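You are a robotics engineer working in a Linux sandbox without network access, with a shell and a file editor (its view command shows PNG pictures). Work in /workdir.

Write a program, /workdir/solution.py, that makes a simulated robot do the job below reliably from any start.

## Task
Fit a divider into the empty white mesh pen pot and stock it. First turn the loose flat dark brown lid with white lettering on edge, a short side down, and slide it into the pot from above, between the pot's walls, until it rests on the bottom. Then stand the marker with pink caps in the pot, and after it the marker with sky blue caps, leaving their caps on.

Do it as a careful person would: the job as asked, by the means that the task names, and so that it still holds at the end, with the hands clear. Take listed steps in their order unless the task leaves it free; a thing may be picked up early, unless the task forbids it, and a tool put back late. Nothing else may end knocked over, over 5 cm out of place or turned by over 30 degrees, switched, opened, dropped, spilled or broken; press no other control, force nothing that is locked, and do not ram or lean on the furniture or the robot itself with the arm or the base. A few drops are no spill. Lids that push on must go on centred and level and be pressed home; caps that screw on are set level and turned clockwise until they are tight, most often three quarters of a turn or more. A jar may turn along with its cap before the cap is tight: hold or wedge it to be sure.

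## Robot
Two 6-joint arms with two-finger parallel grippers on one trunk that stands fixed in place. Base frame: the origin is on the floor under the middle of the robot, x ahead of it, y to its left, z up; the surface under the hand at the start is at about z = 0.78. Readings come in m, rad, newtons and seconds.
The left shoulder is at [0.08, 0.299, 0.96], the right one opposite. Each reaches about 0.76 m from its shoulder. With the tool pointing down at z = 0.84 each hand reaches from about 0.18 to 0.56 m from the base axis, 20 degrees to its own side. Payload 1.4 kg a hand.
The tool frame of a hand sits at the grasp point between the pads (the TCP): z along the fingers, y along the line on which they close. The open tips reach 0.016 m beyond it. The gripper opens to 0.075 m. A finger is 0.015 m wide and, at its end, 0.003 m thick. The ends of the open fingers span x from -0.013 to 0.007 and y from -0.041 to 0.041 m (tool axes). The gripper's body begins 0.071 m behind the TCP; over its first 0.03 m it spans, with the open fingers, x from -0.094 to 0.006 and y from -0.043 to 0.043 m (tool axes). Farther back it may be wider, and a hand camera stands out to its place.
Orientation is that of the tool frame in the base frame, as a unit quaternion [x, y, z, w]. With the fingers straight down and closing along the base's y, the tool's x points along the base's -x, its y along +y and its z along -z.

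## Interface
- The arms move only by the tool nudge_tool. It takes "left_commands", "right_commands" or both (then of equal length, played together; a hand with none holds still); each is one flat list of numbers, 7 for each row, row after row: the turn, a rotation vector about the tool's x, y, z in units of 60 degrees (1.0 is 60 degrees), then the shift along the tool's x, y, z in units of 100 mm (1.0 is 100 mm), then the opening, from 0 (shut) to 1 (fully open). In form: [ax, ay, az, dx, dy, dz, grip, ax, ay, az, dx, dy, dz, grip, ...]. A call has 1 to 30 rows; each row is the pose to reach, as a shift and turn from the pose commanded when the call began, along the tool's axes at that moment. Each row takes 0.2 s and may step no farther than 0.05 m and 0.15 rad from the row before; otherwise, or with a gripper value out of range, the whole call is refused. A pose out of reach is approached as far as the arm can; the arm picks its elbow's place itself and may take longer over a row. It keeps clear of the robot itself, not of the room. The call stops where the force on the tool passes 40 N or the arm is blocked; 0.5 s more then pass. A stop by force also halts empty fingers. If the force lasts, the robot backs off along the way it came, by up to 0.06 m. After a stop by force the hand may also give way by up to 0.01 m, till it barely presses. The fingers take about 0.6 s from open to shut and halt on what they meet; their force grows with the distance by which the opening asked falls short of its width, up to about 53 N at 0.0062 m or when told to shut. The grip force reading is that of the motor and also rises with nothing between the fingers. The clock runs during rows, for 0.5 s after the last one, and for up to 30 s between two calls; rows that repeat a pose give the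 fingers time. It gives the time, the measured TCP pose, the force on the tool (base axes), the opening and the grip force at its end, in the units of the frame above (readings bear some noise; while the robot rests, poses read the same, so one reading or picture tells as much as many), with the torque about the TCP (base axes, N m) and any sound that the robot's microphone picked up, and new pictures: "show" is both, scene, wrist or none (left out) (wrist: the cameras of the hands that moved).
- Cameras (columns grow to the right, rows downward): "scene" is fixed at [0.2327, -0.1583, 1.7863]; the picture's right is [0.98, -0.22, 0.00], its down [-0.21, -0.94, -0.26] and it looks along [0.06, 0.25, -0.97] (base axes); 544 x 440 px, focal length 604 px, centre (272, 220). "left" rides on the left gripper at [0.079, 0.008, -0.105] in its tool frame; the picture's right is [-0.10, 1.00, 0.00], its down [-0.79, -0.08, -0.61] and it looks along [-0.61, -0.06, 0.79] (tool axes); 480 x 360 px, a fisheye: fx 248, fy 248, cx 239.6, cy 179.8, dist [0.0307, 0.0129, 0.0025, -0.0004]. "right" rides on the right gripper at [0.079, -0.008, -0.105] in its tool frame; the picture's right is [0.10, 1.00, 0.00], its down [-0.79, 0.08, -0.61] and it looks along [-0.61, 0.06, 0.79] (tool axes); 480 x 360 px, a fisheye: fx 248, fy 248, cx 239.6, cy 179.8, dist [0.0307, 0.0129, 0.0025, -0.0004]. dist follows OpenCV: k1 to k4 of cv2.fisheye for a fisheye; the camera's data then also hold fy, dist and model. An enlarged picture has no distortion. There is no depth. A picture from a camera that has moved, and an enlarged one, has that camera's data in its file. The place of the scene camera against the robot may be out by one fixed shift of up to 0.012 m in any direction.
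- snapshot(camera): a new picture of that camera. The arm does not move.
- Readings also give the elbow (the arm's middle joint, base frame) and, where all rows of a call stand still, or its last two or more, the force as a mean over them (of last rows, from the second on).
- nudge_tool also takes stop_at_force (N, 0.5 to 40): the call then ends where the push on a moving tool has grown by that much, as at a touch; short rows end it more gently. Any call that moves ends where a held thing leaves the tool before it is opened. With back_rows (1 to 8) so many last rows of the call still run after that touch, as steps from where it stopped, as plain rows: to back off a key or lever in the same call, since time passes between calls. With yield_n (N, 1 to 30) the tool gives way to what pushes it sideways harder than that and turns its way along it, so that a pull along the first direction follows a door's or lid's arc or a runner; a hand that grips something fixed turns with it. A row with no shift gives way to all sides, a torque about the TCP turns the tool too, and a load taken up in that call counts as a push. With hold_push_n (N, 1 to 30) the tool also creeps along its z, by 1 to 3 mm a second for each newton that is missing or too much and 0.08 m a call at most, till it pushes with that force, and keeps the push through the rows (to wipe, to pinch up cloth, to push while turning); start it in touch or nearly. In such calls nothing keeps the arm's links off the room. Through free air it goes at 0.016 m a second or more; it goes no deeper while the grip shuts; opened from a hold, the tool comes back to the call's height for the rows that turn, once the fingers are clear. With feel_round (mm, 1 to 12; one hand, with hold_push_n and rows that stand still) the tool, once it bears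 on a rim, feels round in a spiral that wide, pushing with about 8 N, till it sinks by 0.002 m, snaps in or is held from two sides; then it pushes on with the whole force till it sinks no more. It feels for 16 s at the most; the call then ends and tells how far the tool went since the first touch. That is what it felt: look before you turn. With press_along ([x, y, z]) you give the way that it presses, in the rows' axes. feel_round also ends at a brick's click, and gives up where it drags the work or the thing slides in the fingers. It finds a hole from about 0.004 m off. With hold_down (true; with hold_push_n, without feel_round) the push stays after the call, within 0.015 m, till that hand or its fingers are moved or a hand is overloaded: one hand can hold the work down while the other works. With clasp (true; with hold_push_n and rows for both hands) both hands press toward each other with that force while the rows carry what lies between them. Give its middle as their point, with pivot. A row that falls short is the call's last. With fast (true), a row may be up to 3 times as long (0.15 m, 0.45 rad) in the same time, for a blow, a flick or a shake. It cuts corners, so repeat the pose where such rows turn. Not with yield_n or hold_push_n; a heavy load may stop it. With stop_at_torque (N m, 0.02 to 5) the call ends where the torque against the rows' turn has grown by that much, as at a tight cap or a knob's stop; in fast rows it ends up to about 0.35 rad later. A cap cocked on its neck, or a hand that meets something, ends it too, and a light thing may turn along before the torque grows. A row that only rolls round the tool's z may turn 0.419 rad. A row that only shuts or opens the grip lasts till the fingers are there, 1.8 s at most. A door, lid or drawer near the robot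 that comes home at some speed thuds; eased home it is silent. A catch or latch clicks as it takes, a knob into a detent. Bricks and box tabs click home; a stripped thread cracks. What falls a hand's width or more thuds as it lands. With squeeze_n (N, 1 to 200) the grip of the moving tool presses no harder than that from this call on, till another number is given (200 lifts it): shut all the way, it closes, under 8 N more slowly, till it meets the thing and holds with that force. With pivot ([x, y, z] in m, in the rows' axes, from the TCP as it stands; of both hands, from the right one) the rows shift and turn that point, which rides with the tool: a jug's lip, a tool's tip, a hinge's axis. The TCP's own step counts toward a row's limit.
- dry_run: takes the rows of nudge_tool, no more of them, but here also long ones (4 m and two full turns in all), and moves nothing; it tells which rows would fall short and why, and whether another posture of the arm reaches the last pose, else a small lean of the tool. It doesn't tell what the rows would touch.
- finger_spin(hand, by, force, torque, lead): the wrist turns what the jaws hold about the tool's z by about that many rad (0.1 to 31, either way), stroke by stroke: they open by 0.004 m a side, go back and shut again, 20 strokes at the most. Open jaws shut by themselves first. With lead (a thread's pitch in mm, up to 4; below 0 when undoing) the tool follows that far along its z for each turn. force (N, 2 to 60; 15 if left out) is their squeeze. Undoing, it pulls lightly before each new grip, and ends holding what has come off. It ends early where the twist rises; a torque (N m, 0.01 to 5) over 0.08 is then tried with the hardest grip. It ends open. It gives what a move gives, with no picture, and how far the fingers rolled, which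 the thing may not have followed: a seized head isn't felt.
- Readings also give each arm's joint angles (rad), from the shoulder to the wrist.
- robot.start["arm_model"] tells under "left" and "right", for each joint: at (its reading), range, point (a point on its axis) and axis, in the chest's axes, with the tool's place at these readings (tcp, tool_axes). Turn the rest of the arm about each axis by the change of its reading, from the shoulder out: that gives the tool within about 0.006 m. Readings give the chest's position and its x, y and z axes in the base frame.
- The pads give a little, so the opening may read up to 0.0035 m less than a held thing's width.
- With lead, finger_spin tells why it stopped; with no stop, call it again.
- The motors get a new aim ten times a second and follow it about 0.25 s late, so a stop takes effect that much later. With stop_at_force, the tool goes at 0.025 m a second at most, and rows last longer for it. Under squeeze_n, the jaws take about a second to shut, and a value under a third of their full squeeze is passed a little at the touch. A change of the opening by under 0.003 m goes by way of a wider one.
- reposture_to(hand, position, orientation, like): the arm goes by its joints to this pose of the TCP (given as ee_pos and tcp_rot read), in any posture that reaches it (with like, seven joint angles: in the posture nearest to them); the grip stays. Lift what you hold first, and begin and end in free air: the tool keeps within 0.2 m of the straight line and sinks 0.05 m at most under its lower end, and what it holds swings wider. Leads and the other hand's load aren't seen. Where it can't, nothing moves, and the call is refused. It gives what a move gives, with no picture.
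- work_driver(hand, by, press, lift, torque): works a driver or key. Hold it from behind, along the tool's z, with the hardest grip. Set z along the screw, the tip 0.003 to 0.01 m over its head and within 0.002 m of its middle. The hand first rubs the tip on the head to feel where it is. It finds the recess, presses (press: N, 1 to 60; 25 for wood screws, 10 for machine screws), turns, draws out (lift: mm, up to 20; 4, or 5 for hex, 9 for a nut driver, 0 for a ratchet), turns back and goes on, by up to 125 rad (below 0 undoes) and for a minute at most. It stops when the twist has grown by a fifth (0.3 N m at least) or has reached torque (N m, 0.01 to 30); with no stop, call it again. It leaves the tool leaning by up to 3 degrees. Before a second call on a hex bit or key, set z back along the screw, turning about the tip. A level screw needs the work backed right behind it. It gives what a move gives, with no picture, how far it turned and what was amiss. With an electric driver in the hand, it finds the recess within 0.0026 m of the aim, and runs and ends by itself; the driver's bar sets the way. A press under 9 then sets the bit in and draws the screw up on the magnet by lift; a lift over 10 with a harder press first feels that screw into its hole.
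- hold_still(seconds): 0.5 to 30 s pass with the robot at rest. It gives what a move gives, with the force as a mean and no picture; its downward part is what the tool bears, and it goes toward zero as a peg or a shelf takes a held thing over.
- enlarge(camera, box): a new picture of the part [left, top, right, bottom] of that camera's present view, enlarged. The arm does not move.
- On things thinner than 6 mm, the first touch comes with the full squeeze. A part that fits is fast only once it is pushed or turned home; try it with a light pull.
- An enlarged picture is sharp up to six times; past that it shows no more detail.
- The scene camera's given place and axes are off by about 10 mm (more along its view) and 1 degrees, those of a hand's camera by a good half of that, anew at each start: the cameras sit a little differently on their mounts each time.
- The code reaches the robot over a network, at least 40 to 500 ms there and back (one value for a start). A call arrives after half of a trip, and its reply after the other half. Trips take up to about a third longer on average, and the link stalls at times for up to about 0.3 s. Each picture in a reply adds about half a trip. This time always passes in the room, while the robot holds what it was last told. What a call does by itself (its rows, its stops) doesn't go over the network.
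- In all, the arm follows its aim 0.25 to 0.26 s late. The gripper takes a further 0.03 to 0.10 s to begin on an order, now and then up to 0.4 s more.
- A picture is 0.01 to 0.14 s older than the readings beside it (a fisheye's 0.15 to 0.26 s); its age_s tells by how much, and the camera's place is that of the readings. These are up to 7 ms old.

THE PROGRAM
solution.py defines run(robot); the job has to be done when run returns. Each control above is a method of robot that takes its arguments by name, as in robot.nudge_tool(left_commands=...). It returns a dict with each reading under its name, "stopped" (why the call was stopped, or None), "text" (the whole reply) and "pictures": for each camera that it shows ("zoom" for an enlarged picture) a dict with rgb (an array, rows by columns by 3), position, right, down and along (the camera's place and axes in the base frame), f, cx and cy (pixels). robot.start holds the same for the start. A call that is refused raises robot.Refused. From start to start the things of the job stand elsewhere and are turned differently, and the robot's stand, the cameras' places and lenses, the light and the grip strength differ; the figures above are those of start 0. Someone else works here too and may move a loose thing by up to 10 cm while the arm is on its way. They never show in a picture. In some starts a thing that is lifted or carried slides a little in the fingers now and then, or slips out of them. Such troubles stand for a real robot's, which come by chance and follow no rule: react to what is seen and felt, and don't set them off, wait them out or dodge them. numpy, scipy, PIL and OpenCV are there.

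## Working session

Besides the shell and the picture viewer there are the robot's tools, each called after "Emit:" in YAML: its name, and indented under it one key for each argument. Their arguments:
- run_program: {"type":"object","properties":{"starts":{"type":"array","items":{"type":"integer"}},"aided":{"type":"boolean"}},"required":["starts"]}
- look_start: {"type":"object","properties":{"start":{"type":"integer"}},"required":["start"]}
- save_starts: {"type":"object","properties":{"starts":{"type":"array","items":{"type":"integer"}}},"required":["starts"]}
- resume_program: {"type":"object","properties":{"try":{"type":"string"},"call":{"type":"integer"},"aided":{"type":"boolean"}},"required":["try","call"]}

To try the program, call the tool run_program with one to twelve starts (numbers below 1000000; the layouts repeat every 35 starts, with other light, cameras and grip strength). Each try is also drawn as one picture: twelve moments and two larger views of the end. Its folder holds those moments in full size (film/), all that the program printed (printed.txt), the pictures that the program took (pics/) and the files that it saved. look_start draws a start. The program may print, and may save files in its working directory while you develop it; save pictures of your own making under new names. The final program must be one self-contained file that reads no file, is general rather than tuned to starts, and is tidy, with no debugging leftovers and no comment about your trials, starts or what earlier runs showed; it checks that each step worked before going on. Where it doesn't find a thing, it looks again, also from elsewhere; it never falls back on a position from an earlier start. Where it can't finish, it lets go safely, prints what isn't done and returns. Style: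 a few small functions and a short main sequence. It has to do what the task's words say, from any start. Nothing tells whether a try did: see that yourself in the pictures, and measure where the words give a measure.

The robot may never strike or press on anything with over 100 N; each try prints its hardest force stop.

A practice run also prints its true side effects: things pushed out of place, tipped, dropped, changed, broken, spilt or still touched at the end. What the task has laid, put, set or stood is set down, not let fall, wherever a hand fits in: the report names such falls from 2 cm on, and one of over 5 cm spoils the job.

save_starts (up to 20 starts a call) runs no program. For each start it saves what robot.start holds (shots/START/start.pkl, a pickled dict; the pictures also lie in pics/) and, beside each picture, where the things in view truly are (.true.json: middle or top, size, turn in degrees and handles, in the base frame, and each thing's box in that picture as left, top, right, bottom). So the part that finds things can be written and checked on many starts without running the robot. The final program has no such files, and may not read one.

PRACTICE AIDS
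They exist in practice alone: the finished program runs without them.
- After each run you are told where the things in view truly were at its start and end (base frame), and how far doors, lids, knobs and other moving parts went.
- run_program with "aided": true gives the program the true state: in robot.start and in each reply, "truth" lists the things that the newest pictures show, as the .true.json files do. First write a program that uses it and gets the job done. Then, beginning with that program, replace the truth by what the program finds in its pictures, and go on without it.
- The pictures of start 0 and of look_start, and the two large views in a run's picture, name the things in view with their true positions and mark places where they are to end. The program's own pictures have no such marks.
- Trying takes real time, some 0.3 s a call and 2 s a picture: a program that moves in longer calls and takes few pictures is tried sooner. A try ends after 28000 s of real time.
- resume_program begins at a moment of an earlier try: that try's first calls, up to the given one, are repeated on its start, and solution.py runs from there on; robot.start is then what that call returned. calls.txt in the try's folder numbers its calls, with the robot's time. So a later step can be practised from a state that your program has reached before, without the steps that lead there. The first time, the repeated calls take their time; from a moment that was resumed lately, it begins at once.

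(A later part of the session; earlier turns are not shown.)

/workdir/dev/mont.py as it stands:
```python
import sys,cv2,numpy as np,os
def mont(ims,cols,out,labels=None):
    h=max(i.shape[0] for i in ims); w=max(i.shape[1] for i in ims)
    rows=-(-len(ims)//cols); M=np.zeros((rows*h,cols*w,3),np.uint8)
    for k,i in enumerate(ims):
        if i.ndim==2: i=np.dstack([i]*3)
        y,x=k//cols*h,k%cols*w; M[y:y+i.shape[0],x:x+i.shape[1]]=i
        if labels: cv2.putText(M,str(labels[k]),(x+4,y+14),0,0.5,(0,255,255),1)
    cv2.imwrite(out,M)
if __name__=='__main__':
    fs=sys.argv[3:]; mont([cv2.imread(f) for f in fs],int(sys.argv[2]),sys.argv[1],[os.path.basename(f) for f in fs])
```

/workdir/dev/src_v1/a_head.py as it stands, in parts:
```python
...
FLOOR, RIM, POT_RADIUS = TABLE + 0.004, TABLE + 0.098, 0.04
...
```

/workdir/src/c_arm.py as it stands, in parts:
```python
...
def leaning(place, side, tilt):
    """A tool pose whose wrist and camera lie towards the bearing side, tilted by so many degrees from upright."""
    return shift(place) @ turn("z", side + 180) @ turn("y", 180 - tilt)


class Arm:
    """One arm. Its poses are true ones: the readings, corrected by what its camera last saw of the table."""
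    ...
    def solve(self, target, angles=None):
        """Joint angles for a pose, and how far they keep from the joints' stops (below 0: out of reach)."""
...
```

View /tmp/m.png

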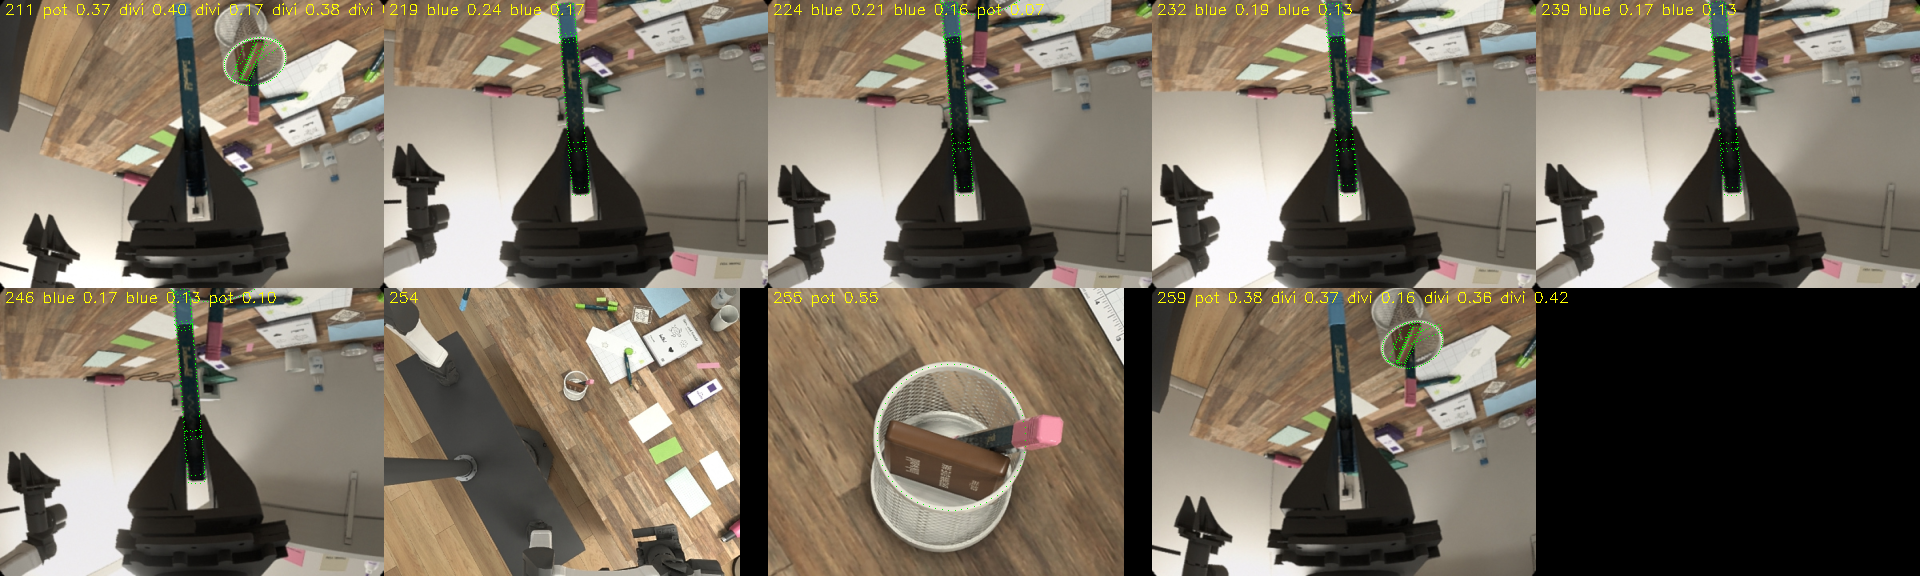

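```bash
cd /workdir; cat > /tmp/f.py <<'E'
exec(open('/workdir/dev/lib.py').read())
for f in sorted(glob.glob('/workdir/runs/01[01]_*/log.pkl')):
    L=pickle.load(open(f,'rb')); seen={}; out=''
    for i,(t,r) in enumerate(L):
        if t in('fit','look'): continue
        for x in r.get('truth',[]):
            if 'centre' in x:
                c=np.array(x['centre']); n=x['name']
                if n in seen and np.linalg.norm(c-seen[n])>0.012 and abs(c[2]-seen[n][2])<0.002 and (c[2]<0.8 or n=='pen pot'): out+=f' [{i} {n} {seen[n]*1000}->{c*1000}]'
                seen[n]=c
    print(f.split('/')[-2],out)
print([x for x in L[0][1]['truth'] if x['name'] in('pen pot','brown ink pad lid')])
class RB: pass
rb=RB(); rb.start=L[0][1]; a=Arm(rb,'right')
np.set_printoptions(precision=2)
for back,tilt,up in((0.06,25,.14),(0.04,28,.13),(0.08,32,.13),(0.12,36,.13),(0.16,40,.13)):
    print(back,tilt,np.array([a.solve(leaning(np.array([0.06+r-back,-0.3+.09,RIM+up]),180,tilt))[1] for r in np.arange(.3,.7,.04)]))
E
python /tmp/f.py
```

```text
010_start1  [4 pencil [400. 650. 784.]->[450. 650. 784.]] [5 pencil [450. 650. 784.]->[400. 650. 784.]] [5 pencil [400. 650. 784.]->[450. 650. 784.]] [6 pencil [450. 650. 784.]->[400. 650. 784.]] [6 pencil [400. 650. 784.]->[450. 650. 784.]] [7 pencil [450. 650. 784.]->[400. 650. 784.]] [7 pencil [400. 650. 784.]->[450. 650. 784.]] [8 pencil [450. 650. 784.]->[400. 650. 784.]] [8 pencil [400. 650. 784.]->[450. 650. 784.]] [9 pencil [450. 650. 784.]->[400. 650. 784.]] [9 pencil [400. 650. 784.]->[450. 650. 784.]] [10 pencil [450. 650. 784.]->[400. 650. 784.]] [10 pencil [400. 650. 784.]->[450. 650. 784.]] [11 pencil [450. 650. 784.]->[400. 650. 784.]] [11 pencil [400. 650. 784.]->[450. 650. 784.]] [12 pencil [450. 650. 784.]->[400. 650. 784.]]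 [12 pencil [400. 650. 784.]->[450. 650. 784.]] [13 pencil [450. 650. 784.]->[400. 650. 784.]] [13 pencil [400. 650. 784.]->[450. 650. 784.]] [14 pencil [450. 650. 784.]->[400. 650. 784.]] [14 pencil [400. 650. 784.]->[450. 650. 784.]] [17 pencil [450. 650. 784.]->[400. 650. 784.]] [17 pencil [400. 650. 784.]->[450. 650. 784.]] [18 pencil [450. 650. 784.]->[400. 650. 784.]] [18 pencil [400. 650. 784.]->[450. 650. 784.]] [20 pencil [450. 650. 784.]->[400. 650. 784.]] [20 pencil [400. 650. 784.]->[450. 650. 784.]] [21 pencil [450. 650. 784.]->[400. 650. 784.]] [21 pencil [400. 650. 784.]->[450. 650. 784.]] [23 pencil [450. 650. 784.]->[400. 650. 784.]] [23 pencil [400. 650. 784.]->[450. 650. 784.]] [24 pencil [450. 650. 784.]->[400. 650. 784.]] [24 pencil [400. 650. 784.]->[450. 650. 784.]] [25 pencil [450. 650. 784.]->[400. 650. 784.]] [25 pencil [400. 650. 784.]->[450. 650. 784.]] [26 pencil [450. 650. 784.]->[400. 650. 784.]] [26 pencil [400. 650. 784.]->[450. 650. 784.]] [29 pencil [450. 650. 784.]->[400. 650. 784.]] [29 pencil [400. 650. 784.]->[450. 650. 784.]] [30 pencil [450. 650. 784.]->[400. 650. 784.]] [30 pencil [400. 650. 784.]->[450. 650. 784.]] [33 pencil [450. 650. 784.]->[400. 650. 784.]] [33 pencil [400. 650. 784.]->[450. 650. 784.]] [34 pencil [450. 650. 784.]->[400. 650. 784.]] [34 pencil [400. 650. 784.]->[450. 650. 784.]] [35 pencil [450. 650. 784.]->[400. 650. 784.]] [35 pencil [400. 650. 784.]->[450. 650. 784.]] [36 pencil [450. 650. 784.]->[400. 650. 784.]] [36 pencil [400. 650. 784.]->[450. 650. 784.]] [39 pencil [450. 650. 784.]->[400. 650. 784.]] [39 pencil [400. 650. 784.]->[450. 650. 784.]] [40 pencil [450. 650. 784.]->[400. 650. 784.]] [40 pencil [400. 650. 784.]->[450. 650. 784.]] [43 pencil [450. 650. 784.]->[400. 650. 784.]] [43 pencil [400.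 650. 784.]->[450. 650. 784.]] [44 pencil [450. 650. 784.]->[400. 650. 784.]] [44 pencil [400. 650. 784.]->[450. 650. 784.]] [45 pencil [450. 650. 784.]->[400. 650. 784.]] [45 pencil [400. 650. 784.]->[450. 650. 784.]] [48 pencil [450. 650. 784.]->[400. 650. 784.]] [48 pencil [400. 650. 784.]->[450. 650. 784.]] [49 pencil [450. 650. 784.]->[400. 650. 784.]] [49 pencil [400. 650. 784.]->[450. 650. 784.]] [50 pencil [450. 650. 784.]->[400. 650. 784.]] [50 pencil [400. 650. 784.]->[450. 650. 784.]] [51 pencil [450. 650. 784.]->[400. 650. 784.]] [51 pencil [400. 650. 784.]->[450. 650. 784.]] [54 pencil [450. 650. 784.]->[400. 650. 784.]] [54 pencil [400. 650. 784.]->[450. 650. 784.]] [55 pencil [450. 650. 784.]->[400. 650. 784.]] [55 pencil [400. 650. 784.]->[450. 650. 784.]] [56 pencil [450. 650. 784.]->[400. 650. 784.]] [56 pencil [400. 650. 784.]->[450. 650. 784.]] [59 pencil [450. 650. 784.]->[400. 650. 784.]] [59 pencil [400. 650. 784.]->[450. 650. 784.]] [60 pencil [450. 650. 784.]->[400. 650. 784.]] [60 pencil [400. 650. 784.]->[450. 650. 784.]] [61 pencil [450. 650. 784.]->[400. 650. 784.]] [61 pencil [400. 650. 784.]->[450. 650. 784.]] [62 pencil [450. 650. 784.]->[400. 650. 784.]] [62 pencil [400. 650. 784.]->[450. 650. 784.]] [66 pencil [450. 650. 784.]->[400. 650. 784.]] [66 pencil [400. 650. 784.]->[450. 650. 784.]] [67 pencil [450. 650. 784.]->[400. 650. 784.]] [67 pencil [400. 650. 784.]->[450. 650. 784.]] [71 pencil [450. 650. 784.]->[400. 650. 784.]] [80 pencil [400. 650. 784.]->[450. 650. 784.]] [81 pencil [450. 650. 784.]->[400. 650. 784.]] [81 pencil [400. 650. 784.]->[450. 650. 784.]] [82 pencil [450. 650. 784.]->[400. 650. 784.]] [82 pencil [400. 650. 784.]->[450. 650. 784.]] [83 pencil [450. 650. 784.]->[400. 650. 784.]] [83 pencil [400. 650. 784.]->[450.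 650. 784.]] [85 pencil [450. 650. 784.]->[400. 650. 784.]] [85 pencil [400. 650. 784.]->[450. 650. 784.]] [86 pencil [450. 650. 784.]->[400. 650. 784.]] [86 pencil [400. 650. 784.]->[450. 650. 784.]] [87 pencil [450. 650. 784.]->[400. 650. 784.]] [87 pencil [400. 650. 784.]->[450. 650. 784.]] [88 pencil [450. 650. 784.]->[400. 650. 784.]] [88 pencil [400. 650. 784.]->[450. 650. 784.]] [94 pencil [450. 650. 784.]->[400. 650. 784.]] [94 pencil [400. 650. 784.]->[450. 650. 784.]] [95 pencil [450. 650. 784.]->[400. 650. 784.]] [95 pencil [400. 650. 784.]->[450. 650. 784.]] [97 pencil [450. 650. 784.]->[400. 650. 784.]] [97 pencil [400. 650. 784.]->[450. 650. 784.]] [98 pencil [450. 650. 784.]->[400. 650. 784.]] [98 pencil [400. 650. 784.]->[450. 650. 784.]] [164 pencil [450. 650. 784.]->[400. 650. 784.]] [164 pencil [400. 650. 784.]->[450. 650. 784.]] [165 pencil [450. 650. 784.]->[400. 650. 784.]] [165 pencil [400. 650. 784.]->[450. 650. 784.]] [166 pencil [450. 650. 784.]->[400. 650. 784.]] [166 pencil [400. 650. 784.]->[450. 650. 784.]] [167 pencil [450. 650. 784.]->[400. 650. 784.]] [167 pencil [400. 650. 784.]->[450. 650. 784.]] [173 pencil [450. 650. 784.]->[400. 650. 784.]] [173 pencil [400. 650. 784.]->[450. 650. 784.]] [174 pencil [450. 650. 784.]->[400. 650. 784.]] [174 pencil [400. 650. 784.]->[450. 650. 784.]] [176 pencil [450. 650. 784.]->[400. 650. 784.]] [176 pencil [400. 650. 784.]->[450. 650. 784.]] [177 pencil [450. 650. 784.]->[400. 650. 784.]] [177 pencil [400. 650. 784.]->[450. 650. 784.]] [242 pencil [450. 650. 784.]->[400. 650. 784.]] [242 pencil [400. 650. 784.]->[450. 650. 784.]] [243 pencil [450. 650. 784.]->[400. 650. 784.]] [243 pencil [400. 650. 784.]->[450. 650. 784.]] [244 pencil [450. 650. 784.]->[400. 650. 784.]] [244 pencil [400. 650. 784.]->[450.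 650. 784.]] [245 pencil [450. 650. 784.]->[400. 650. 784.]] [245 pencil [400. 650. 784.]->[450. 650. 784.]]
010_start2  [4 pencil [350. 600. 784.]->[400. 600. 784.]] [5 pencil [400. 600. 784.]->[350. 600. 784.]] [5 pencil [350. 600. 784.]->[400. 600. 784.]] [6 pencil [400. 600. 784.]->[350. 600. 784.]] [6 pencil [350. 600. 784.]->[400. 600. 784.]] [7 pencil [400. 600. 784.]->[350. 600. 784.]] [7 pencil [350. 600. 784.]->[400. 600. 784.]] [8 pencil [400. 600. 784.]->[350. 600. 784.]] [8 pencil [350. 600. 784.]->[400. 600. 784.]] [9 pencil [400. 600. 784.]->[350. 600. 784.]] [9 pencil [350. 600. 784.]->[400. 600. 784.]] [10 pencil [400. 600. 784.]->[350. 600. 784.]] [10 pencil [350. 600. 784.]->[400. 600. 784.]] [11 pencil [400. 600. 784.]->[350. 600. 784.]] [11 pencil [350. 600. 784.]->[400. 600. 784.]] [12 pencil [400. 600. 784.]->[350. 600. 784.]] [12 pencil [350. 600. 784.]->[400. 600. 784.]] [13 pencil [400. 600. 784.]->[350. 600. 784.]] [13 pencil [350. 600. 784.]->[400. 600. 784.]] [14 pencil [400. 600. 784.]->[350. 600. 784.]] [14 pencil [350. 600. 784.]->[400. 600. 784.]] [17 pencil [400. 600. 784.]->[350. 600. 784.]] [17 pencil [350. 600. 784.]->[400. 600. 784.]] [18 pencil [400. 600. 784.]->[350. 600. 784.]] [18 pencil [350. 600. 784.]->[400. 600. 784.]] [20 pencil [400. 600. 784.]->[350. 600. 784.]] [20 pencil [350. 600. 784.]->[400. 600. 784.]] [21 pencil [400. 600. 784.]->[350. 600. 784.]] [21 pencil [350. 600. 784.]->[400. 600. 784.]] [23 pencil [400. 600. 784.]->[350. 600. 784.]] [23 pencil [350. 600. 784.]->[400. 600. 784.]] [24 pencil [400. 600. 784.]->[350. 600. 784.]] [24 pencil [350. 600. 784.]->[400. 600. 784.]] [25 pencil [400. 600. 784.]->[350. 600. 784.]] [25 pencil [350. 600. 784.]->[400. 600. 784.]] [26 pencil [400. 600. 784.]->[350. 600. 784.]]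 [26 pencil [350. 600. 784.]->[400. 600. 784.]] [29 pencil [400. 600. 784.]->[350. 600. 784.]] [29 pencil [350. 600. 784.]->[400. 600. 784.]] [30 pencil [400. 600. 784.]->[350. 600. 784.]] [30 pencil [350. 600. 784.]->[400. 600. 784.]] [33 pencil [400. 600. 784.]->[350. 600. 784.]] [33 pencil [350. 600. 784.]->[400. 600. 784.]] [34 pencil [400. 600. 784.]->[350. 600. 784.]] [34 pencil [350. 600. 784.]->[400. 600. 784.]] [35 pencil [400. 600. 784.]->[350. 600. 784.]] [35 pencil [350. 600. 784.]->[400. 600. 784.]] [36 pencil [400. 600. 784.]->[350. 600. 784.]] [36 pencil [350. 600. 784.]->[400. 600. 784.]] [39 pencil [400. 600. 784.]->[350. 600. 784.]] [39 pencil [350. 600. 784.]->[400. 600. 784.]] [40 pencil [400. 600. 784.]->[350. 600. 784.]] [40 pencil [350. 600. 784.]->[400. 600. 784.]] [43 pencil [400. 600. 784.]->[350. 600. 784.]] [43 pencil [350. 600. 784.]->[400. 600. 784.]] [44 pencil [400. 600. 784.]->[350. 600. 784.]] [44 pencil [350. 600. 784.]->[400. 600. 784.]] [45 pencil [400. 600. 784.]->[350. 600. 784.]] [45 pencil [350. 600. 784.]->[400. 600. 784.]] [48 pencil [400. 600. 784.]->[350. 600. 784.]] [48 pencil [350. 600. 784.]->[400. 600. 784.]] [49 pencil [400. 600. 784.]->[350. 600. 784.]] [49 pencil [350. 600. 784.]->[400. 600. 784.]] [50 pencil [400. 600. 784.]->[350. 600. 784.]] [50 pencil [350. 600. 784.]->[400. 600. 784.]] [51 pencil [400. 600. 784.]->[350. 600. 784.]] [51 pencil [350. 600. 784.]->[400. 600. 784.]] [54 pencil [400. 600. 784.]->[350. 600. 784.]] [54 pencil [350. 600. 784.]->[400. 600. 784.]] [55 pencil [400. 600. 784.]->[350. 600. 784.]] [55 pencil [350. 600. 784.]->[400. 600. 784.]] [56 pencil [400. 600. 784.]->[350. 600. 784.]] [56 pencil [350. 600. 784.]->[400. 600. 784.]] [59 pencil [400. 600. 784.]->[350. 600. 784.]] [59 pencil [350.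 600. 784.]->[400. 600. 784.]] [60 pencil [400. 600. 784.]->[350. 600. 784.]] [60 pencil [350. 600. 784.]->[400. 600. 784.]] [64 pencil [400. 600. 784.]->[350. 600. 784.]] [64 pencil [350. 600. 784.]->[400. 600. 784.]] [65 pencil [400. 600. 784.]->[350. 600. 784.]] [65 pencil [350. 600. 784.]->[400. 600. 784.]] [66 pencil [400. 600. 784.]->[350. 600. 784.]] [66 pencil [350. 600. 784.]->[400. 600. 784.]] [67 pencil [400. 600. 784.]->[350. 600. 784.]] [67 pencil [350. 600. 784.]->[400. 600. 784.]] [71 pencil [400. 600. 784.]->[350. 600. 784.]] [71 pencil [350. 600. 784.]->[400. 600. 784.]] [72 pencil [400. 600. 784.]->[350. 600. 784.]] [72 pencil [350. 600. 784.]->[400. 600. 784.]] [75 pencil [400. 600. 784.]->[350. 600. 784.]] [75 pencil [350. 600. 784.]->[400. 600. 784.]] [76 pencil [400. 600. 784.]->[350. 600. 784.]] [76 pencil [350. 600. 784.]->[400. 600. 784.]] [79 pencil [400. 600. 784.]->[350. 600. 784.]] [79 pencil [350. 600. 784.]->[400. 600. 784.]] [80 pencil [400. 600. 784.]->[350. 600. 784.]] [80 pencil [350. 600. 784.]->[400. 600. 784.]] [81 pencil [400. 600. 784.]->[350. 600. 784.]] [81 pencil [350. 600. 784.]->[400. 600. 784.]] [82 pencil [400. 600. 784.]->[350. 600. 784.]] [82 pencil [350. 600. 784.]->[400. 600. 784.]] [83 pencil [400. 600. 784.]->[350. 600. 784.]] [83 pencil [350. 600. 784.]->[400. 600. 784.]] [85 pencil [400. 600. 784.]->[350. 600. 784.]] [85 pencil [350. 600. 784.]->[400. 600. 784.]] [86 pencil [400. 600. 784.]->[350. 600. 784.]] [86 pencil [350. 600. 784.]->[400. 600. 784.]] [87 pencil [400. 600. 784.]->[350. 600. 784.]] [87 pencil [350. 600. 784.]->[400. 600. 784.]] [88 pencil [400. 600. 784.]->[350. 600. 784.]] [88 pencil [350. 600. 784.]->[400. 600. 784.]] [94 pencil [400. 600. 784.]->[350. 600. 784.]] [94 pencil [350. 600. 784.]->[400.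 600. 784.]] [95 pencil [400. 600. 784.]->[350. 600. 784.]] [95 pencil [350. 600. 784.]->[400. 600. 784.]] [97 pencil [400. 600. 784.]->[350. 600. 784.]] [97 pencil [350. 600. 784.]->[400. 600. 784.]] [98 pencil [400. 600. 784.]->[350. 600. 784.]] [98 pencil [350. 600. 784.]->[400. 600. 784.]] [166 pencil [400. 600. 784.]->[350. 600. 784.]] [166 pencil [350. 600. 784.]->[400. 600. 784.]] [167 pencil [400. 600. 784.]->[350. 600. 784.]] [167 pencil [350. 600. 784.]->[400. 600. 784.]] [168 pencil [400. 600. 784.]->[350. 600. 784.]] [168 pencil [350. 600. 784.]->[400. 600. 784.]] [169 pencil [400. 600. 784.]->[350. 600. 784.]] [169 pencil [350. 600. 784.]->[400. 600. 784.]] [175 pencil [400. 600. 784.]->[350. 600. 784.]] [175 pencil [350. 600. 784.]->[400. 600. 784.]] [176 pencil [400. 600. 784.]->[350. 600. 784.]] [176 pencil [350. 600. 784.]->[400. 600. 784.]] [178 pencil [400. 600. 784.]->[350. 600. 784.]] [178 pencil [350. 600. 784.]->[400. 600. 784.]] [179 pencil [400. 600. 784.]->[350. 600. 784.]] [245 pencil [350. 600. 784.]->[400. 600. 784.]] [246 pencil [400. 600. 784.]->[350. 600. 784.]] [246 pencil [350. 600. 784.]->[400. 600. 784.]] [247 pencil [400. 600. 784.]->[350. 600. 784.]] [247 pencil [350. 600. 784.]->[400. 600. 784.]] [248 pencil [400. 600. 784.]->[350. 600. 784.]] [248 pencil [350. 600. 784.]->[400. 600. 784.]]
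011_start10  [4 pencil [300. 650. 784.]->[350. 650. 784.]] [5 pencil [350. 650. 784.]->[300. 650. 784.]] [5 pencil [300. 650. 784.]->[350. 650. 784.]] [6 pencil [350. 650. 784.]->[300. 650. 784.]] [6 pencil [300. 650. 784.]->[350. 650. 784.]] [7 pencil [350. 650. 784.]->[300. 650. 784.]] [7 pencil [300. 650. 784.]->[350. 650. 784.]] [8 pencil [350. 650. 784.]->[300. 650. 784.]] [8 pencil [300. 650. 784.]->[350. 650. 784.]] [9 pencil [350. 650. 784.]->[300. 650. 784.]] [9 pencil [300. 650. 784.]->[350. 650. 784.]] [10 pencil [350. 650. 784.]->[300. 650. 784.]] [10 pencil [300. 650. 784.]->[350. 650. 784.]] [11 pencil [350. 650. 784.]->[300. 650. 784.]] [11 pencil [300. 650. 784.]->[350. 650. 784.]] [12 pencil [350. 650. 784.]->[300. 650. 784.]] [12 pencil [300. 650. 784.]->[350. 650. 784.]] [13 pencil [350. 650. 784.]->[300. 650. 784.]] [13 pencil [300. 650. 784.]->[350. 650. 784.]] [14 pencil [350. 650. 784.]->[300. 650. 784.]] [14 pencil [300. 650. 784.]->[350. 650. 784.]] [16 pencil [350. 650. 784.]->[300. 650. 784.]] [16 pencil [300. 650. 784.]->[350. 650. 784.]] [19 pencil [350. 650. 784.]->[300. 650. 784.]] [19 pencil [300. 650. 784.]->[350. 650. 784.]] [20 pencil [350. 650. 784.]->[300. 650. 784.]] [20 pencil [300. 650. 784.]->[350. 650. 784.]] [22 pencil [350. 650. 784.]->[300. 650. 784.]] [22 pencil [300. 650. 784.]->[350. 650. 784.]] [23 pencil [350. 650. 784.]->[300. 650. 784.]] [23 pencil [300. 650. 784.]->[350. 650. 784.]] [25 pencil [350. 650. 784.]->[300. 650. 784.]] [25 pencil [300. 650. 784.]->[350. 650. 784.]] [26 pencil [350. 650. 784.]->[300. 650. 784.]] [26 pencil [300. 650. 784.]->[350. 650. 784.]] [27 pencil [350. 650. 784.]->[300. 650. 784.]] [27 pencil [300. 650. 784.]->[350. 650. 784.]] [28 pencil [350. 650. 784.]->[300. 650. 784.]] [28 pencil [300.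 650. 784.]->[350. 650. 784.]] [29 pencil [350. 650. 784.]->[300. 650. 784.]] [29 pencil [300. 650. 784.]->[350. 650. 784.]] [32 pencil [350. 650. 784.]->[300. 650. 784.]] [32 pencil [300. 650. 784.]->[350. 650. 784.]] [33 pencil [350. 650. 784.]->[300. 650. 784.]] [33 pencil [300. 650. 784.]->[350. 650. 784.]] [36 pencil [350. 650. 784.]->[300. 650. 784.]] [36 pencil [300. 650. 784.]->[350. 650. 784.]] [37 pencil [350. 650. 784.]->[300. 650. 784.]] [37 pencil [300. 650. 784.]->[350. 650. 784.]] [40 pencil [350. 650. 784.]->[300. 650. 784.]] [40 pencil [300. 650. 784.]->[350. 650. 784.]] [41 pencil [350. 650. 784.]->[300. 650. 784.]] [41 pencil [300. 650. 784.]->[350. 650. 784.]] [42 pencil [350. 650. 784.]->[300. 650. 784.]] [42 pencil [300. 650. 784.]->[350. 650. 784.]] [43 pencil [350. 650. 784.]->[300. 650. 784.]] [43 pencil [300. 650. 784.]->[350. 650. 784.]] [46 pencil [350. 650. 784.]->[300. 650. 784.]] [46 pencil [300. 650. 784.]->[350. 650. 784.]] [47 pencil [350. 650. 784.]->[300. 650. 784.]] [47 pencil [300. 650. 784.]->[350. 650. 784.]] [48 pencil [350. 650. 784.]->[300. 650. 784.]] [48 pencil [300. 650. 784.]->[350. 650. 784.]] [51 pencil [350. 650. 784.]->[300. 650. 784.]] [51 pencil [300. 650. 784.]->[350. 650. 784.]] [52 pencil [350. 650. 784.]->[300. 650. 784.]] [52 pencil [300. 650. 784.]->[350. 650. 784.]] [53 pencil [350. 650. 784.]->[300. 650. 784.]] [53 pencil [300. 650. 784.]->[350. 650. 784.]] [54 pencil [350. 650. 784.]->[300. 650. 784.]] [54 pencil [300. 650. 784.]->[350. 650. 784.]] [55 pencil [350. 650. 784.]->[300. 650. 784.]] [55 pencil [300. 650. 784.]->[350. 650. 784.]] [58 pencil [350. 650. 784.]->[300. 650. 784.]] [58 pencil [300. 650. 784.]->[350. 650. 784.]] [59 pencil [350. 650. 784.]->[300. 650. 784.]] [59 pencil [300. 650. 784.]->[350.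 650. 784.]] [60 pencil [350. 650. 784.]->[300. 650. 784.]] [60 pencil [300. 650. 784.]->[350. 650. 784.]] [63 pencil [350. 650. 784.]->[300. 650. 784.]] [63 pencil [300. 650. 784.]->[350. 650. 784.]] [64 pencil [350. 650. 784.]->[300. 650. 784.]] [64 pencil [300. 650. 784.]->[350. 650. 784.]] [65 pencil [350. 650. 784.]->[300. 650. 784.]] [65 pencil [300. 650. 784.]->[350. 650. 784.]] [66 pencil [350. 650. 784.]->[300. 650. 784.]] [66 pencil [300. 650. 784.]->[350. 650. 784.]] [69 pencil [350. 650. 784.]->[300. 650. 784.]] [69 pencil [300. 650. 784.]->[350. 650. 784.]] [70 pencil [350. 650. 784.]->[300. 650. 784.]] [70 pencil [300. 650. 784.]->[350. 650. 784.]] [74 pencil [350. 650. 784.]->[300. 650. 784.]] [74 pencil [300. 650. 784.]->[350. 650. 784.]] [75 pencil [350. 650. 784.]->[300. 650. 784.]] [75 pencil [300. 650. 784.]->[350. 650. 784.]] [79 pencil [350. 650. 784.]->[300. 650. 784.]] [88 pencil [300. 650. 784.]->[350. 650. 784.]] [89 pencil [350. 650. 784.]->[300. 650. 784.]] [89 pencil [300. 650. 784.]->[350. 650. 784.]] [90 pencil [350. 650. 784.]->[300. 650. 784.]] [90 pencil [300. 650. 784.]->[350. 650. 784.]] [91 pencil [350. 650. 784.]->[300. 650. 784.]] [91 pencil [300. 650. 784.]->[350. 650. 784.]] [93 pencil [350. 650. 784.]->[300. 650. 784.]] [93 pencil [300. 650. 784.]->[350. 650. 784.]] [94 pencil [350. 650. 784.]->[300. 650. 784.]] [94 pencil [300. 650. 784.]->[350. 650. 784.]] [95 pencil [350. 650. 784.]->[300. 650. 784.]] [95 pencil [300. 650. 784.]->[350. 650. 784.]] [96 pencil [350. 650. 784.]->[300. 650. 784.]] [96 pencil [300. 650. 784.]->[350. 650. 784.]] [102 pencil [350. 650. 784.]->[300. 650. 784.]] [102 pencil [300. 650. 784.]->[350. 650. 784.]] [103 pencil [350. 650. 784.]->[300. 650. 784.]] [103 pencil [300. 650. 784.]->[350. 650. 784.]]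 [105 pencil [350. 650. 784.]->[300. 650. 784.]] [105 pencil [300. 650. 784.]->[350. 650. 784.]] [174 pencil [350. 650. 784.]->[300. 650. 784.]] [175 pencil [300. 650. 784.]->[350. 650. 784.]] [176 pencil [350. 650. 784.]->[300. 650. 784.]] [176 pencil [300. 650. 784.]->[350. 650. 784.]] [177 pencil [350. 650. 784.]->[300. 650. 784.]] [177 pencil [300. 650. 784.]->[350. 650. 784.]] [183 pencil [350. 650. 784.]->[300. 650. 784.]] [183 pencil [300. 650. 784.]->[350. 650. 784.]] [184 pencil [350. 650. 784.]->[300. 650. 784.]] [184 pencil [300. 650. 784.]->[350. 650. 784.]] [186 pencil [350. 650. 784.]->[300. 650. 784.]] [186 pencil [300. 650. 784.]->[350. 650. 784.]] [188 pencil [350. 650. 784.]->[300. 650. 784.]] [188 pencil [300. 650. 784.]->[350. 650. 784.]] [256 pencil [350. 650. 784.]->[300. 650. 784.]] [257 pencil [300. 650. 784.]->[350. 650. 784.]] [258 pencil [350. 650. 784.]->[300. 650. 784.]] [258 pencil [300. 650. 784.]->[350. 650. 784.]] [259 pencil [350. 650. 784.]->[300. 650. 784.]] [259 pencil [300. 650. 784.]->[350. 650. 784.]]
< truncated lines 4-12 >
...]->[450. 650. 784.]] [112 pencil [450. 650. 784.]->[400. 650. 784.]] [112 pencil [400. 650. 784.]->[450. 650. 784.]] [113 pencil [450. 650. 784.]->[400. 650. 784.]] [113 pencil [400. 650. 784.]->[450. 650. 784.]] [116 pencil [450. 650. 784.]->[400. 650. 784.]] [116 pencil [400. 650. 784.]->[450. 650. 784.]] [117 pencil [450. 650. 784.]->[400. 650. 784.]] [117 pencil [400. 650. 784.]->[450. 650. 784.]] [118 pencil [450. 650. 784.]->[400. 650. 784.]] [118 pencil [400. 650. 784.]->[450. 650. 784.]] [119 pencil [450. 650. 784.]->[400. 650. 784.]] [119 pencil [400. 650. 784.]->[450. 650. 784.]] [122 pencil [450. 650. 784.]->[400. 650. 784.]] [122 pencil [400. 650. 784.]->[450. 650. 784.]] [123 pencil [450. 650.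 784.]->[400. 650. 784.]] [123 pencil [400. 650. 784.]->[450. 650. 784.]] [124 pencil [450. 650. 784.]->[400. 650. 784.]] [124 pencil [400. 650. 784.]->[450. 650. 784.]] [127 pencil [450. 650. 784.]->[400. 650. 784.]] [127 pencil [400. 650. 784.]->[450. 650. 784.]] [128 pencil [450. 650. 784.]->[400. 650. 784.]] [128 pencil [400. 650. 784.]->[450. 650. 784.]] [129 pencil [450. 650. 784.]->[400. 650. 784.]] [129 pencil [400. 650. 784.]->[450. 650. 784.]] [130 pencil [450. 650. 784.]->[400. 650. 784.]] [130 pencil [400. 650. 784.]->[450. 650. 784.]] [131 pencil [450. 650. 784.]->[400. 650. 784.]] [131 pencil [400. 650. 784.]->[450. 650. 784.]] [132 pencil [450. 650. 784.]->[400. 650. 784.]] [132 pencil [400. 650. 784.]->[450. 650. 784.]] [133 pencil [450. 650. 784.]->[400. 650. 784.]] [133 pencil [400. 650. 784.]->[450. 650. 784.]] [135 pencil [450. 650. 784.]->[400. 650. 784.]] [135 pencil [400. 650. 784.]->[450. 650. 784.]] [136 pencil [450. 650. 784.]->[400. 650. 784.]] [136 pencil [400. 650. 784.]->[450. 650. 784.]] [137 pencil [450. 650. 784.]->[400. 650. 784.]] [137 pencil [400. 650. 784.]->[450. 650. 784.]] [138 pencil [450. 650. 784.]->[400. 650. 784.]] [138 pencil [400. 650. 784.]->[450. 650. 784.]] [144 pencil [450. 650. 784.]->[400. 650. 784.]] [144 pencil [400. 650. 784.]->[450. 650. 784.]] [145 pencil [450. 650. 784.]->[400. 650. 784.]] [145 pencil [400. 650. 784.]->[450. 650. 784.]] [147 pencil [450. 650. 784.]->[400. 650. 784.]] [147 pencil [400. 650. 784.]->[450. 650. 784.]] [148 pencil [450. 650. 784.]->[400. 650. 784.]] [148 pencil [400. 650. 784.]->[450. 650. 784.]] [149 pencil [450. 650. 784.]->[400. 650. 784.]] [149 pencil [400. 650. 784.]->[450. 650. 784.]] [150 pencil [450. 650. 784.]->[400. 650. 784.]] [150 pencil [400. 650. 784.]->[450. 650. 784.]]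 [153 pencil [450. 650. 784.]->[400. 650. 784.]] [153 pencil [400. 650. 784.]->[450. 650. 784.]] [154 pencil [450. 650. 784.]->[400. 650. 784.]] [154 pencil [400. 650. 784.]->[450. 650. 784.]] [157 pencil [450. 650. 784.]->[400. 650. 784.]] [157 pencil [400. 650. 784.]->[450. 650. 784.]] [158 pencil [450. 650. 784.]->[400. 650. 784.]] [158 pencil [400. 650. 784.]->[450. 650. 784.]] [161 pencil [450. 650. 784.]->[400. 650. 784.]] [161 pencil [400. 650. 784.]->[450. 650. 784.]] [162 pencil [450. 650. 784.]->[400. 650. 784.]] [162 pencil [400. 650. 784.]->[450. 650. 784.]] [163 pencil [450. 650. 784.]->[400. 650. 784.]] [163 pencil [400. 650. 784.]->[450. 650. 784.]] [164 pencil [450. 650. 784.]->[400. 650. 784.]] [164 pencil [400. 650. 784.]->[450. 650. 784.]] [167 pencil [450. 650. 784.]->[400. 650. 784.]] [167 pencil [400. 650. 784.]->[450. 650. 784.]] [168 pencil [450. 650. 784.]->[400. 650. 784.]] [168 pencil [400. 650. 784.]->[450. 650. 784.]] [169 pencil [450. 650. 784.]->[400. 650. 784.]] [169 pencil [400. 650. 784.]->[450. 650. 784.]] [172 pencil [450. 650. 784.]->[400. 650. 784.]] [172 pencil [400. 650. 784.]->[450. 650. 784.]] [173 pencil [450. 650. 784.]->[400. 650. 784.]] [173 pencil [400. 650. 784.]->[450. 650. 784.]] [174 pencil [450. 650. 784.]->[400. 650. 784.]] [174 pencil [400. 650. 784.]->[450. 650. 784.]] [175 pencil [450. 650. 784.]->[400. 650. 784.]] [175 pencil [400. 650. 784.]->[450. 650. 784.]] [178 pencil [450. 650. 784.]->[400. 650. 784.]] [178 pencil [400. 650. 784.]->[450. 650. 784.]] [179 pencil [450. 650. 784.]->[400. 650. 784.]] [179 pencil [400. 650. 784.]->[450. 650. 784.]] [180 pencil [450. 650. 784.]->[400. 650. 784.]] [180 pencil [400. 650. 784.]->[450. 650. 784.]] [181 pencil [450. 650. 784.]->[400. 650. 784.]] [181 pencil [400. 650. 784.]->[450.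 650. 784.]] [183 pencil [450. 650. 784.]->[400. 650. 784.]] [183 pencil [400. 650. 784.]->[450. 650. 784.]] [184 pencil [450. 650. 784.]->[400. 650. 784.]] [184 pencil [400. 650. 784.]->[450. 650. 784.]] [185 pencil [450. 650. 784.]->[400. 650. 784.]] [185 pencil [400. 650. 784.]->[450. 650. 784.]] [188 pencil [450. 650. 784.]->[400. 650. 784.]] [188 pencil [400. 650. 784.]->[450. 650. 784.]] [189 pencil [450. 650. 784.]->[400. 650. 784.]] [189 pencil [400. 650. 784.]->[450. 650. 784.]] [190 pencil [450. 650. 784.]->[400. 650. 784.]] [190 pencil [400. 650. 784.]->[450. 650. 784.]] [193 pencil [450. 650. 784.]->[400. 650. 784.]] [193 pencil [400. 650. 784.]->[450. 650. 784.]] [194 pencil [450. 650. 784.]->[400. 650. 784.]] [194 pencil [400. 650. 784.]->[450. 650. 784.]] [195 pencil [450. 650. 784.]->[400. 650. 784.]] [195 pencil [400. 650. 784.]->[450. 650. 784.]] [196 pencil [450. 650. 784.]->[400. 650. 784.]] [196 pencil [400. 650. 784.]->[450. 650. 784.]] [200 pencil [450. 650. 784.]->[400. 650. 784.]] [200 pencil [400. 650. 784.]->[450. 650. 784.]] [201 pencil [450. 650. 784.]->[400. 650. 784.]] [201 pencil [400. 650. 784.]->[450. 650. 784.]] [202 pencil [450. 650. 784.]->[400. 650. 784.]] [202 pencil [400. 650. 784.]->[450. 650. 784.]] [203 pencil [450. 650. 784.]->[400. 650. 784.]] [203 pencil [400. 650. 784.]->[450. 650. 784.]] [206 pencil [450. 650. 784.]->[400. 650. 784.]] [206 pencil [400. 650. 784.]->[450. 650. 784.]] [207 pencil [450. 650. 784.]->[400. 650. 784.]] [207 pencil [400. 650. 784.]->[450. 650. 784.]] [208 pencil [450. 650. 784.]->[400. 650. 784.]] [208 pencil [400. 650. 784.]->[450. 650. 784.]] [209 pencil [450. 650. 784.]->[400. 650. 784.]] [209 pencil [400. 650. 784.]->[450. 650. 784.]] [212 pencil [450. 650. 784.]->[400. 650. 784.]] [212 pencil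 [400. 650. 784.]->[450. 650. 784.]] [213 pencil [450. 650. 784.]->[400. 650. 784.]] [213 pencil [400. 650. 784.]->[450. 650. 784.]] [214 pencil [450. 650. 784.]->[400. 650. 784.]] [214 pencil [400. 650. 784.]->[450. 650. 784.]] [215 pencil [450. 650. 784.]->[400. 650. 784.]] [215 pencil [400. 650. 784.]->[450. 650. 784.]] [219 pencil [450. 650. 784.]->[400. 650. 784.]] [219 pencil [400. 650. 784.]->[450. 650. 784.]] [220 pencil [450. 650. 784.]->[400. 650. 784.]] [220 pencil [400. 650. 784.]->[450. 650. 784.]] [221 pencil [450. 650. 784.]->[400. 650. 784.]] [221 pencil [400. 650. 784.]->[450. 650. 784.]] [222 pencil [450. 650. 784.]->[400. 650. 784.]] [222 pencil [400. 650. 784.]->[450. 650. 784.]] [224 pencil [450. 650. 784.]->[400. 650. 784.]] [224 pencil [400. 650. 784.]->[450. 650. 784.]] [225 pencil [450. 650. 784.]->[400. 650. 784.]] [225 pencil [400. 650. 784.]->[450. 650. 784.]] [226 pencil [450. 650. 784.]->[400. 650. 784.]] [226 pencil [400. 650. 784.]->[450. 650. 784.]] [229 pencil [450. 650. 784.]->[400. 650. 784.]] [229 pencil [400. 650. 784.]->[450. 650. 784.]] [230 pencil [450. 650. 784.]->[400. 650. 784.]] [230 pencil [400. 650. 784.]->[450. 650. 784.]] [231 pencil [450. 650. 784.]->[400. 650. 784.]] [231 pencil [400. 650. 784.]->[450. 650. 784.]] [234 pencil [450. 650. 784.]->[400. 650. 784.]] [234 pencil [400. 650. 784.]->[450. 650. 784.]] [235 pencil [450. 650. 784.]->[400. 650. 784.]] [235 pencil [400. 650. 784.]->[450. 650. 784.]] [236 pencil [450. 650. 784.]->[400. 650. 784.]] [236 pencil [400. 650. 784.]->[450. 650. 784.]] [240 pencil [450. 650. 784.]->[400. 650. 784.]] [240 pencil [400. 650. 784.]->[450. 650. 784.]] [241 pencil [450. 650. 784.]->[400. 650. 784.]] [241 pencil [400. 650. 784.]->[450. 650. 784.]] [242 pencil [450. 650. 784.]->[400.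 650. 784.]] [242 pencil [400. 650. 784.]->[450. 650. 784.]] [243 pencil [450. 650. 784.]->[400. 650. 784.]] [243 pencil [400. 650. 784.]->[450. 650. 784.]] [247 pencil [450. 650. 784.]->[400. 650. 784.]] [258 pencil [400. 650. 784.]->[450. 650. 784.]] [259 pencil [450. 650. 784.]->[400. 650. 784.]] [259 pencil [400. 650. 784.]->[450. 650. 784.]] [260 pencil [450. 650. 784.]->[400. 650. 784.]] [260 pencil [400. 650. 784.]->[450. 650. 784.]] [261 pencil [450. 650. 784.]->[400. 650. 784.]] [261 pencil [400. 650. 784.]->[450. 650. 784.]] [263 pencil [450. 650. 784.]->[400. 650. 784.]] [263 pencil [400. 650. 784.]->[450. 650. 784.]] [264 pencil [450. 650. 784.]->[400. 650. 784.]] [264 pencil [400. 650. 784.]->[450. 650. 784.]] [265 pencil [450. 650. 784.]->[400. 650. 784.]] [265 pencil [400. 650. 784.]->[450. 650. 784.]] [266 pencil [450. 650. 784.]->[400. 650. 784.]] [266 pencil [400. 650. 784.]->[450. 650. 784.]] [272 pencil [450. 650. 784.]->[400. 650. 784.]] [272 pencil [400. 650. 784.]->[450. 650. 784.]] [273 pencil [450. 650. 784.]->[400. 650. 784.]] [273 pencil [400. 650. 784.]->[450. 650. 784.]] [275 pencil [450. 650. 784.]->[400. 650. 784.]] [275 pencil [400. 650. 784.]->[450. 650. 784.]] [276 pencil [450. 650. 784.]->[400. 650. 784.]] [276 pencil [400. 650. 784.]->[450. 650. 784.]] [343 pencil [450. 650. 784.]->[400. 650. 784.]] [343 pencil [400. 650. 784.]->[450. 650. 784.]] [344 pencil [450. 650. 784.]->[400. 650. 784.]] [344 pencil [400. 650. 784.]->[450. 650. 784.]] [345 pencil [450. 650. 784.]->[400. 650. 784.]] [345 pencil [400. 650. 784.]->[450. 650. 784.]] [346 pencil [450. 650. 784.]->[400. 650. 784.]] [346 pencil [400. 650. 784.]->[450. 650. 784.]]
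[{'name': 'brown ink pad lid', 'centre': [0.45, -0.15, 0.786], 'size': [0.094, 0.068, 0.012], 'yaw': -90.0, 'tilt': 0, 'foot_top_z': [0.78, 0.791]}, {'name': 'pen pot', 'top': [0.47, -0.017, 0.784], 'size': [0.055, 0.055], 'yaw': 1.0}, {'name': 'pen pot', 'centre': [0.47, -0.017, 0.829], 'size': [0.08, 0.08, 0.098], 'yaw': 1.0, 'tilt': 0, 'foot_top_z': [0.78, 0.878]}]Traceback (most recent call last):
  File "/tmp/f.py", line 14, in <module>
    rb=RB(); rb.start=L[0][1]; a=Arm(rb,'right')
                                 ~~~^^^^^^^^^^^^
  File "/workdir/src/c_arm.py", line 26, in __init__
    view = View(robot.start["pictures"][hand], hand).balance()
           ~~~~^^^^^^^^^^^^^^^^^^^^^^^^^^^^^^^^^^^^^
  File "/workdir/src/b_vision.py", line 31, in __init__
    self.rgb, self.f, self.dist = picture["rgb"].astype(np.float32), picture["f"], picture.get("dist")
                                  ^^^^^^^^^^^^^^^^^^^^^
AttributeError: 'bytes' object has no attribute 'astype'
```

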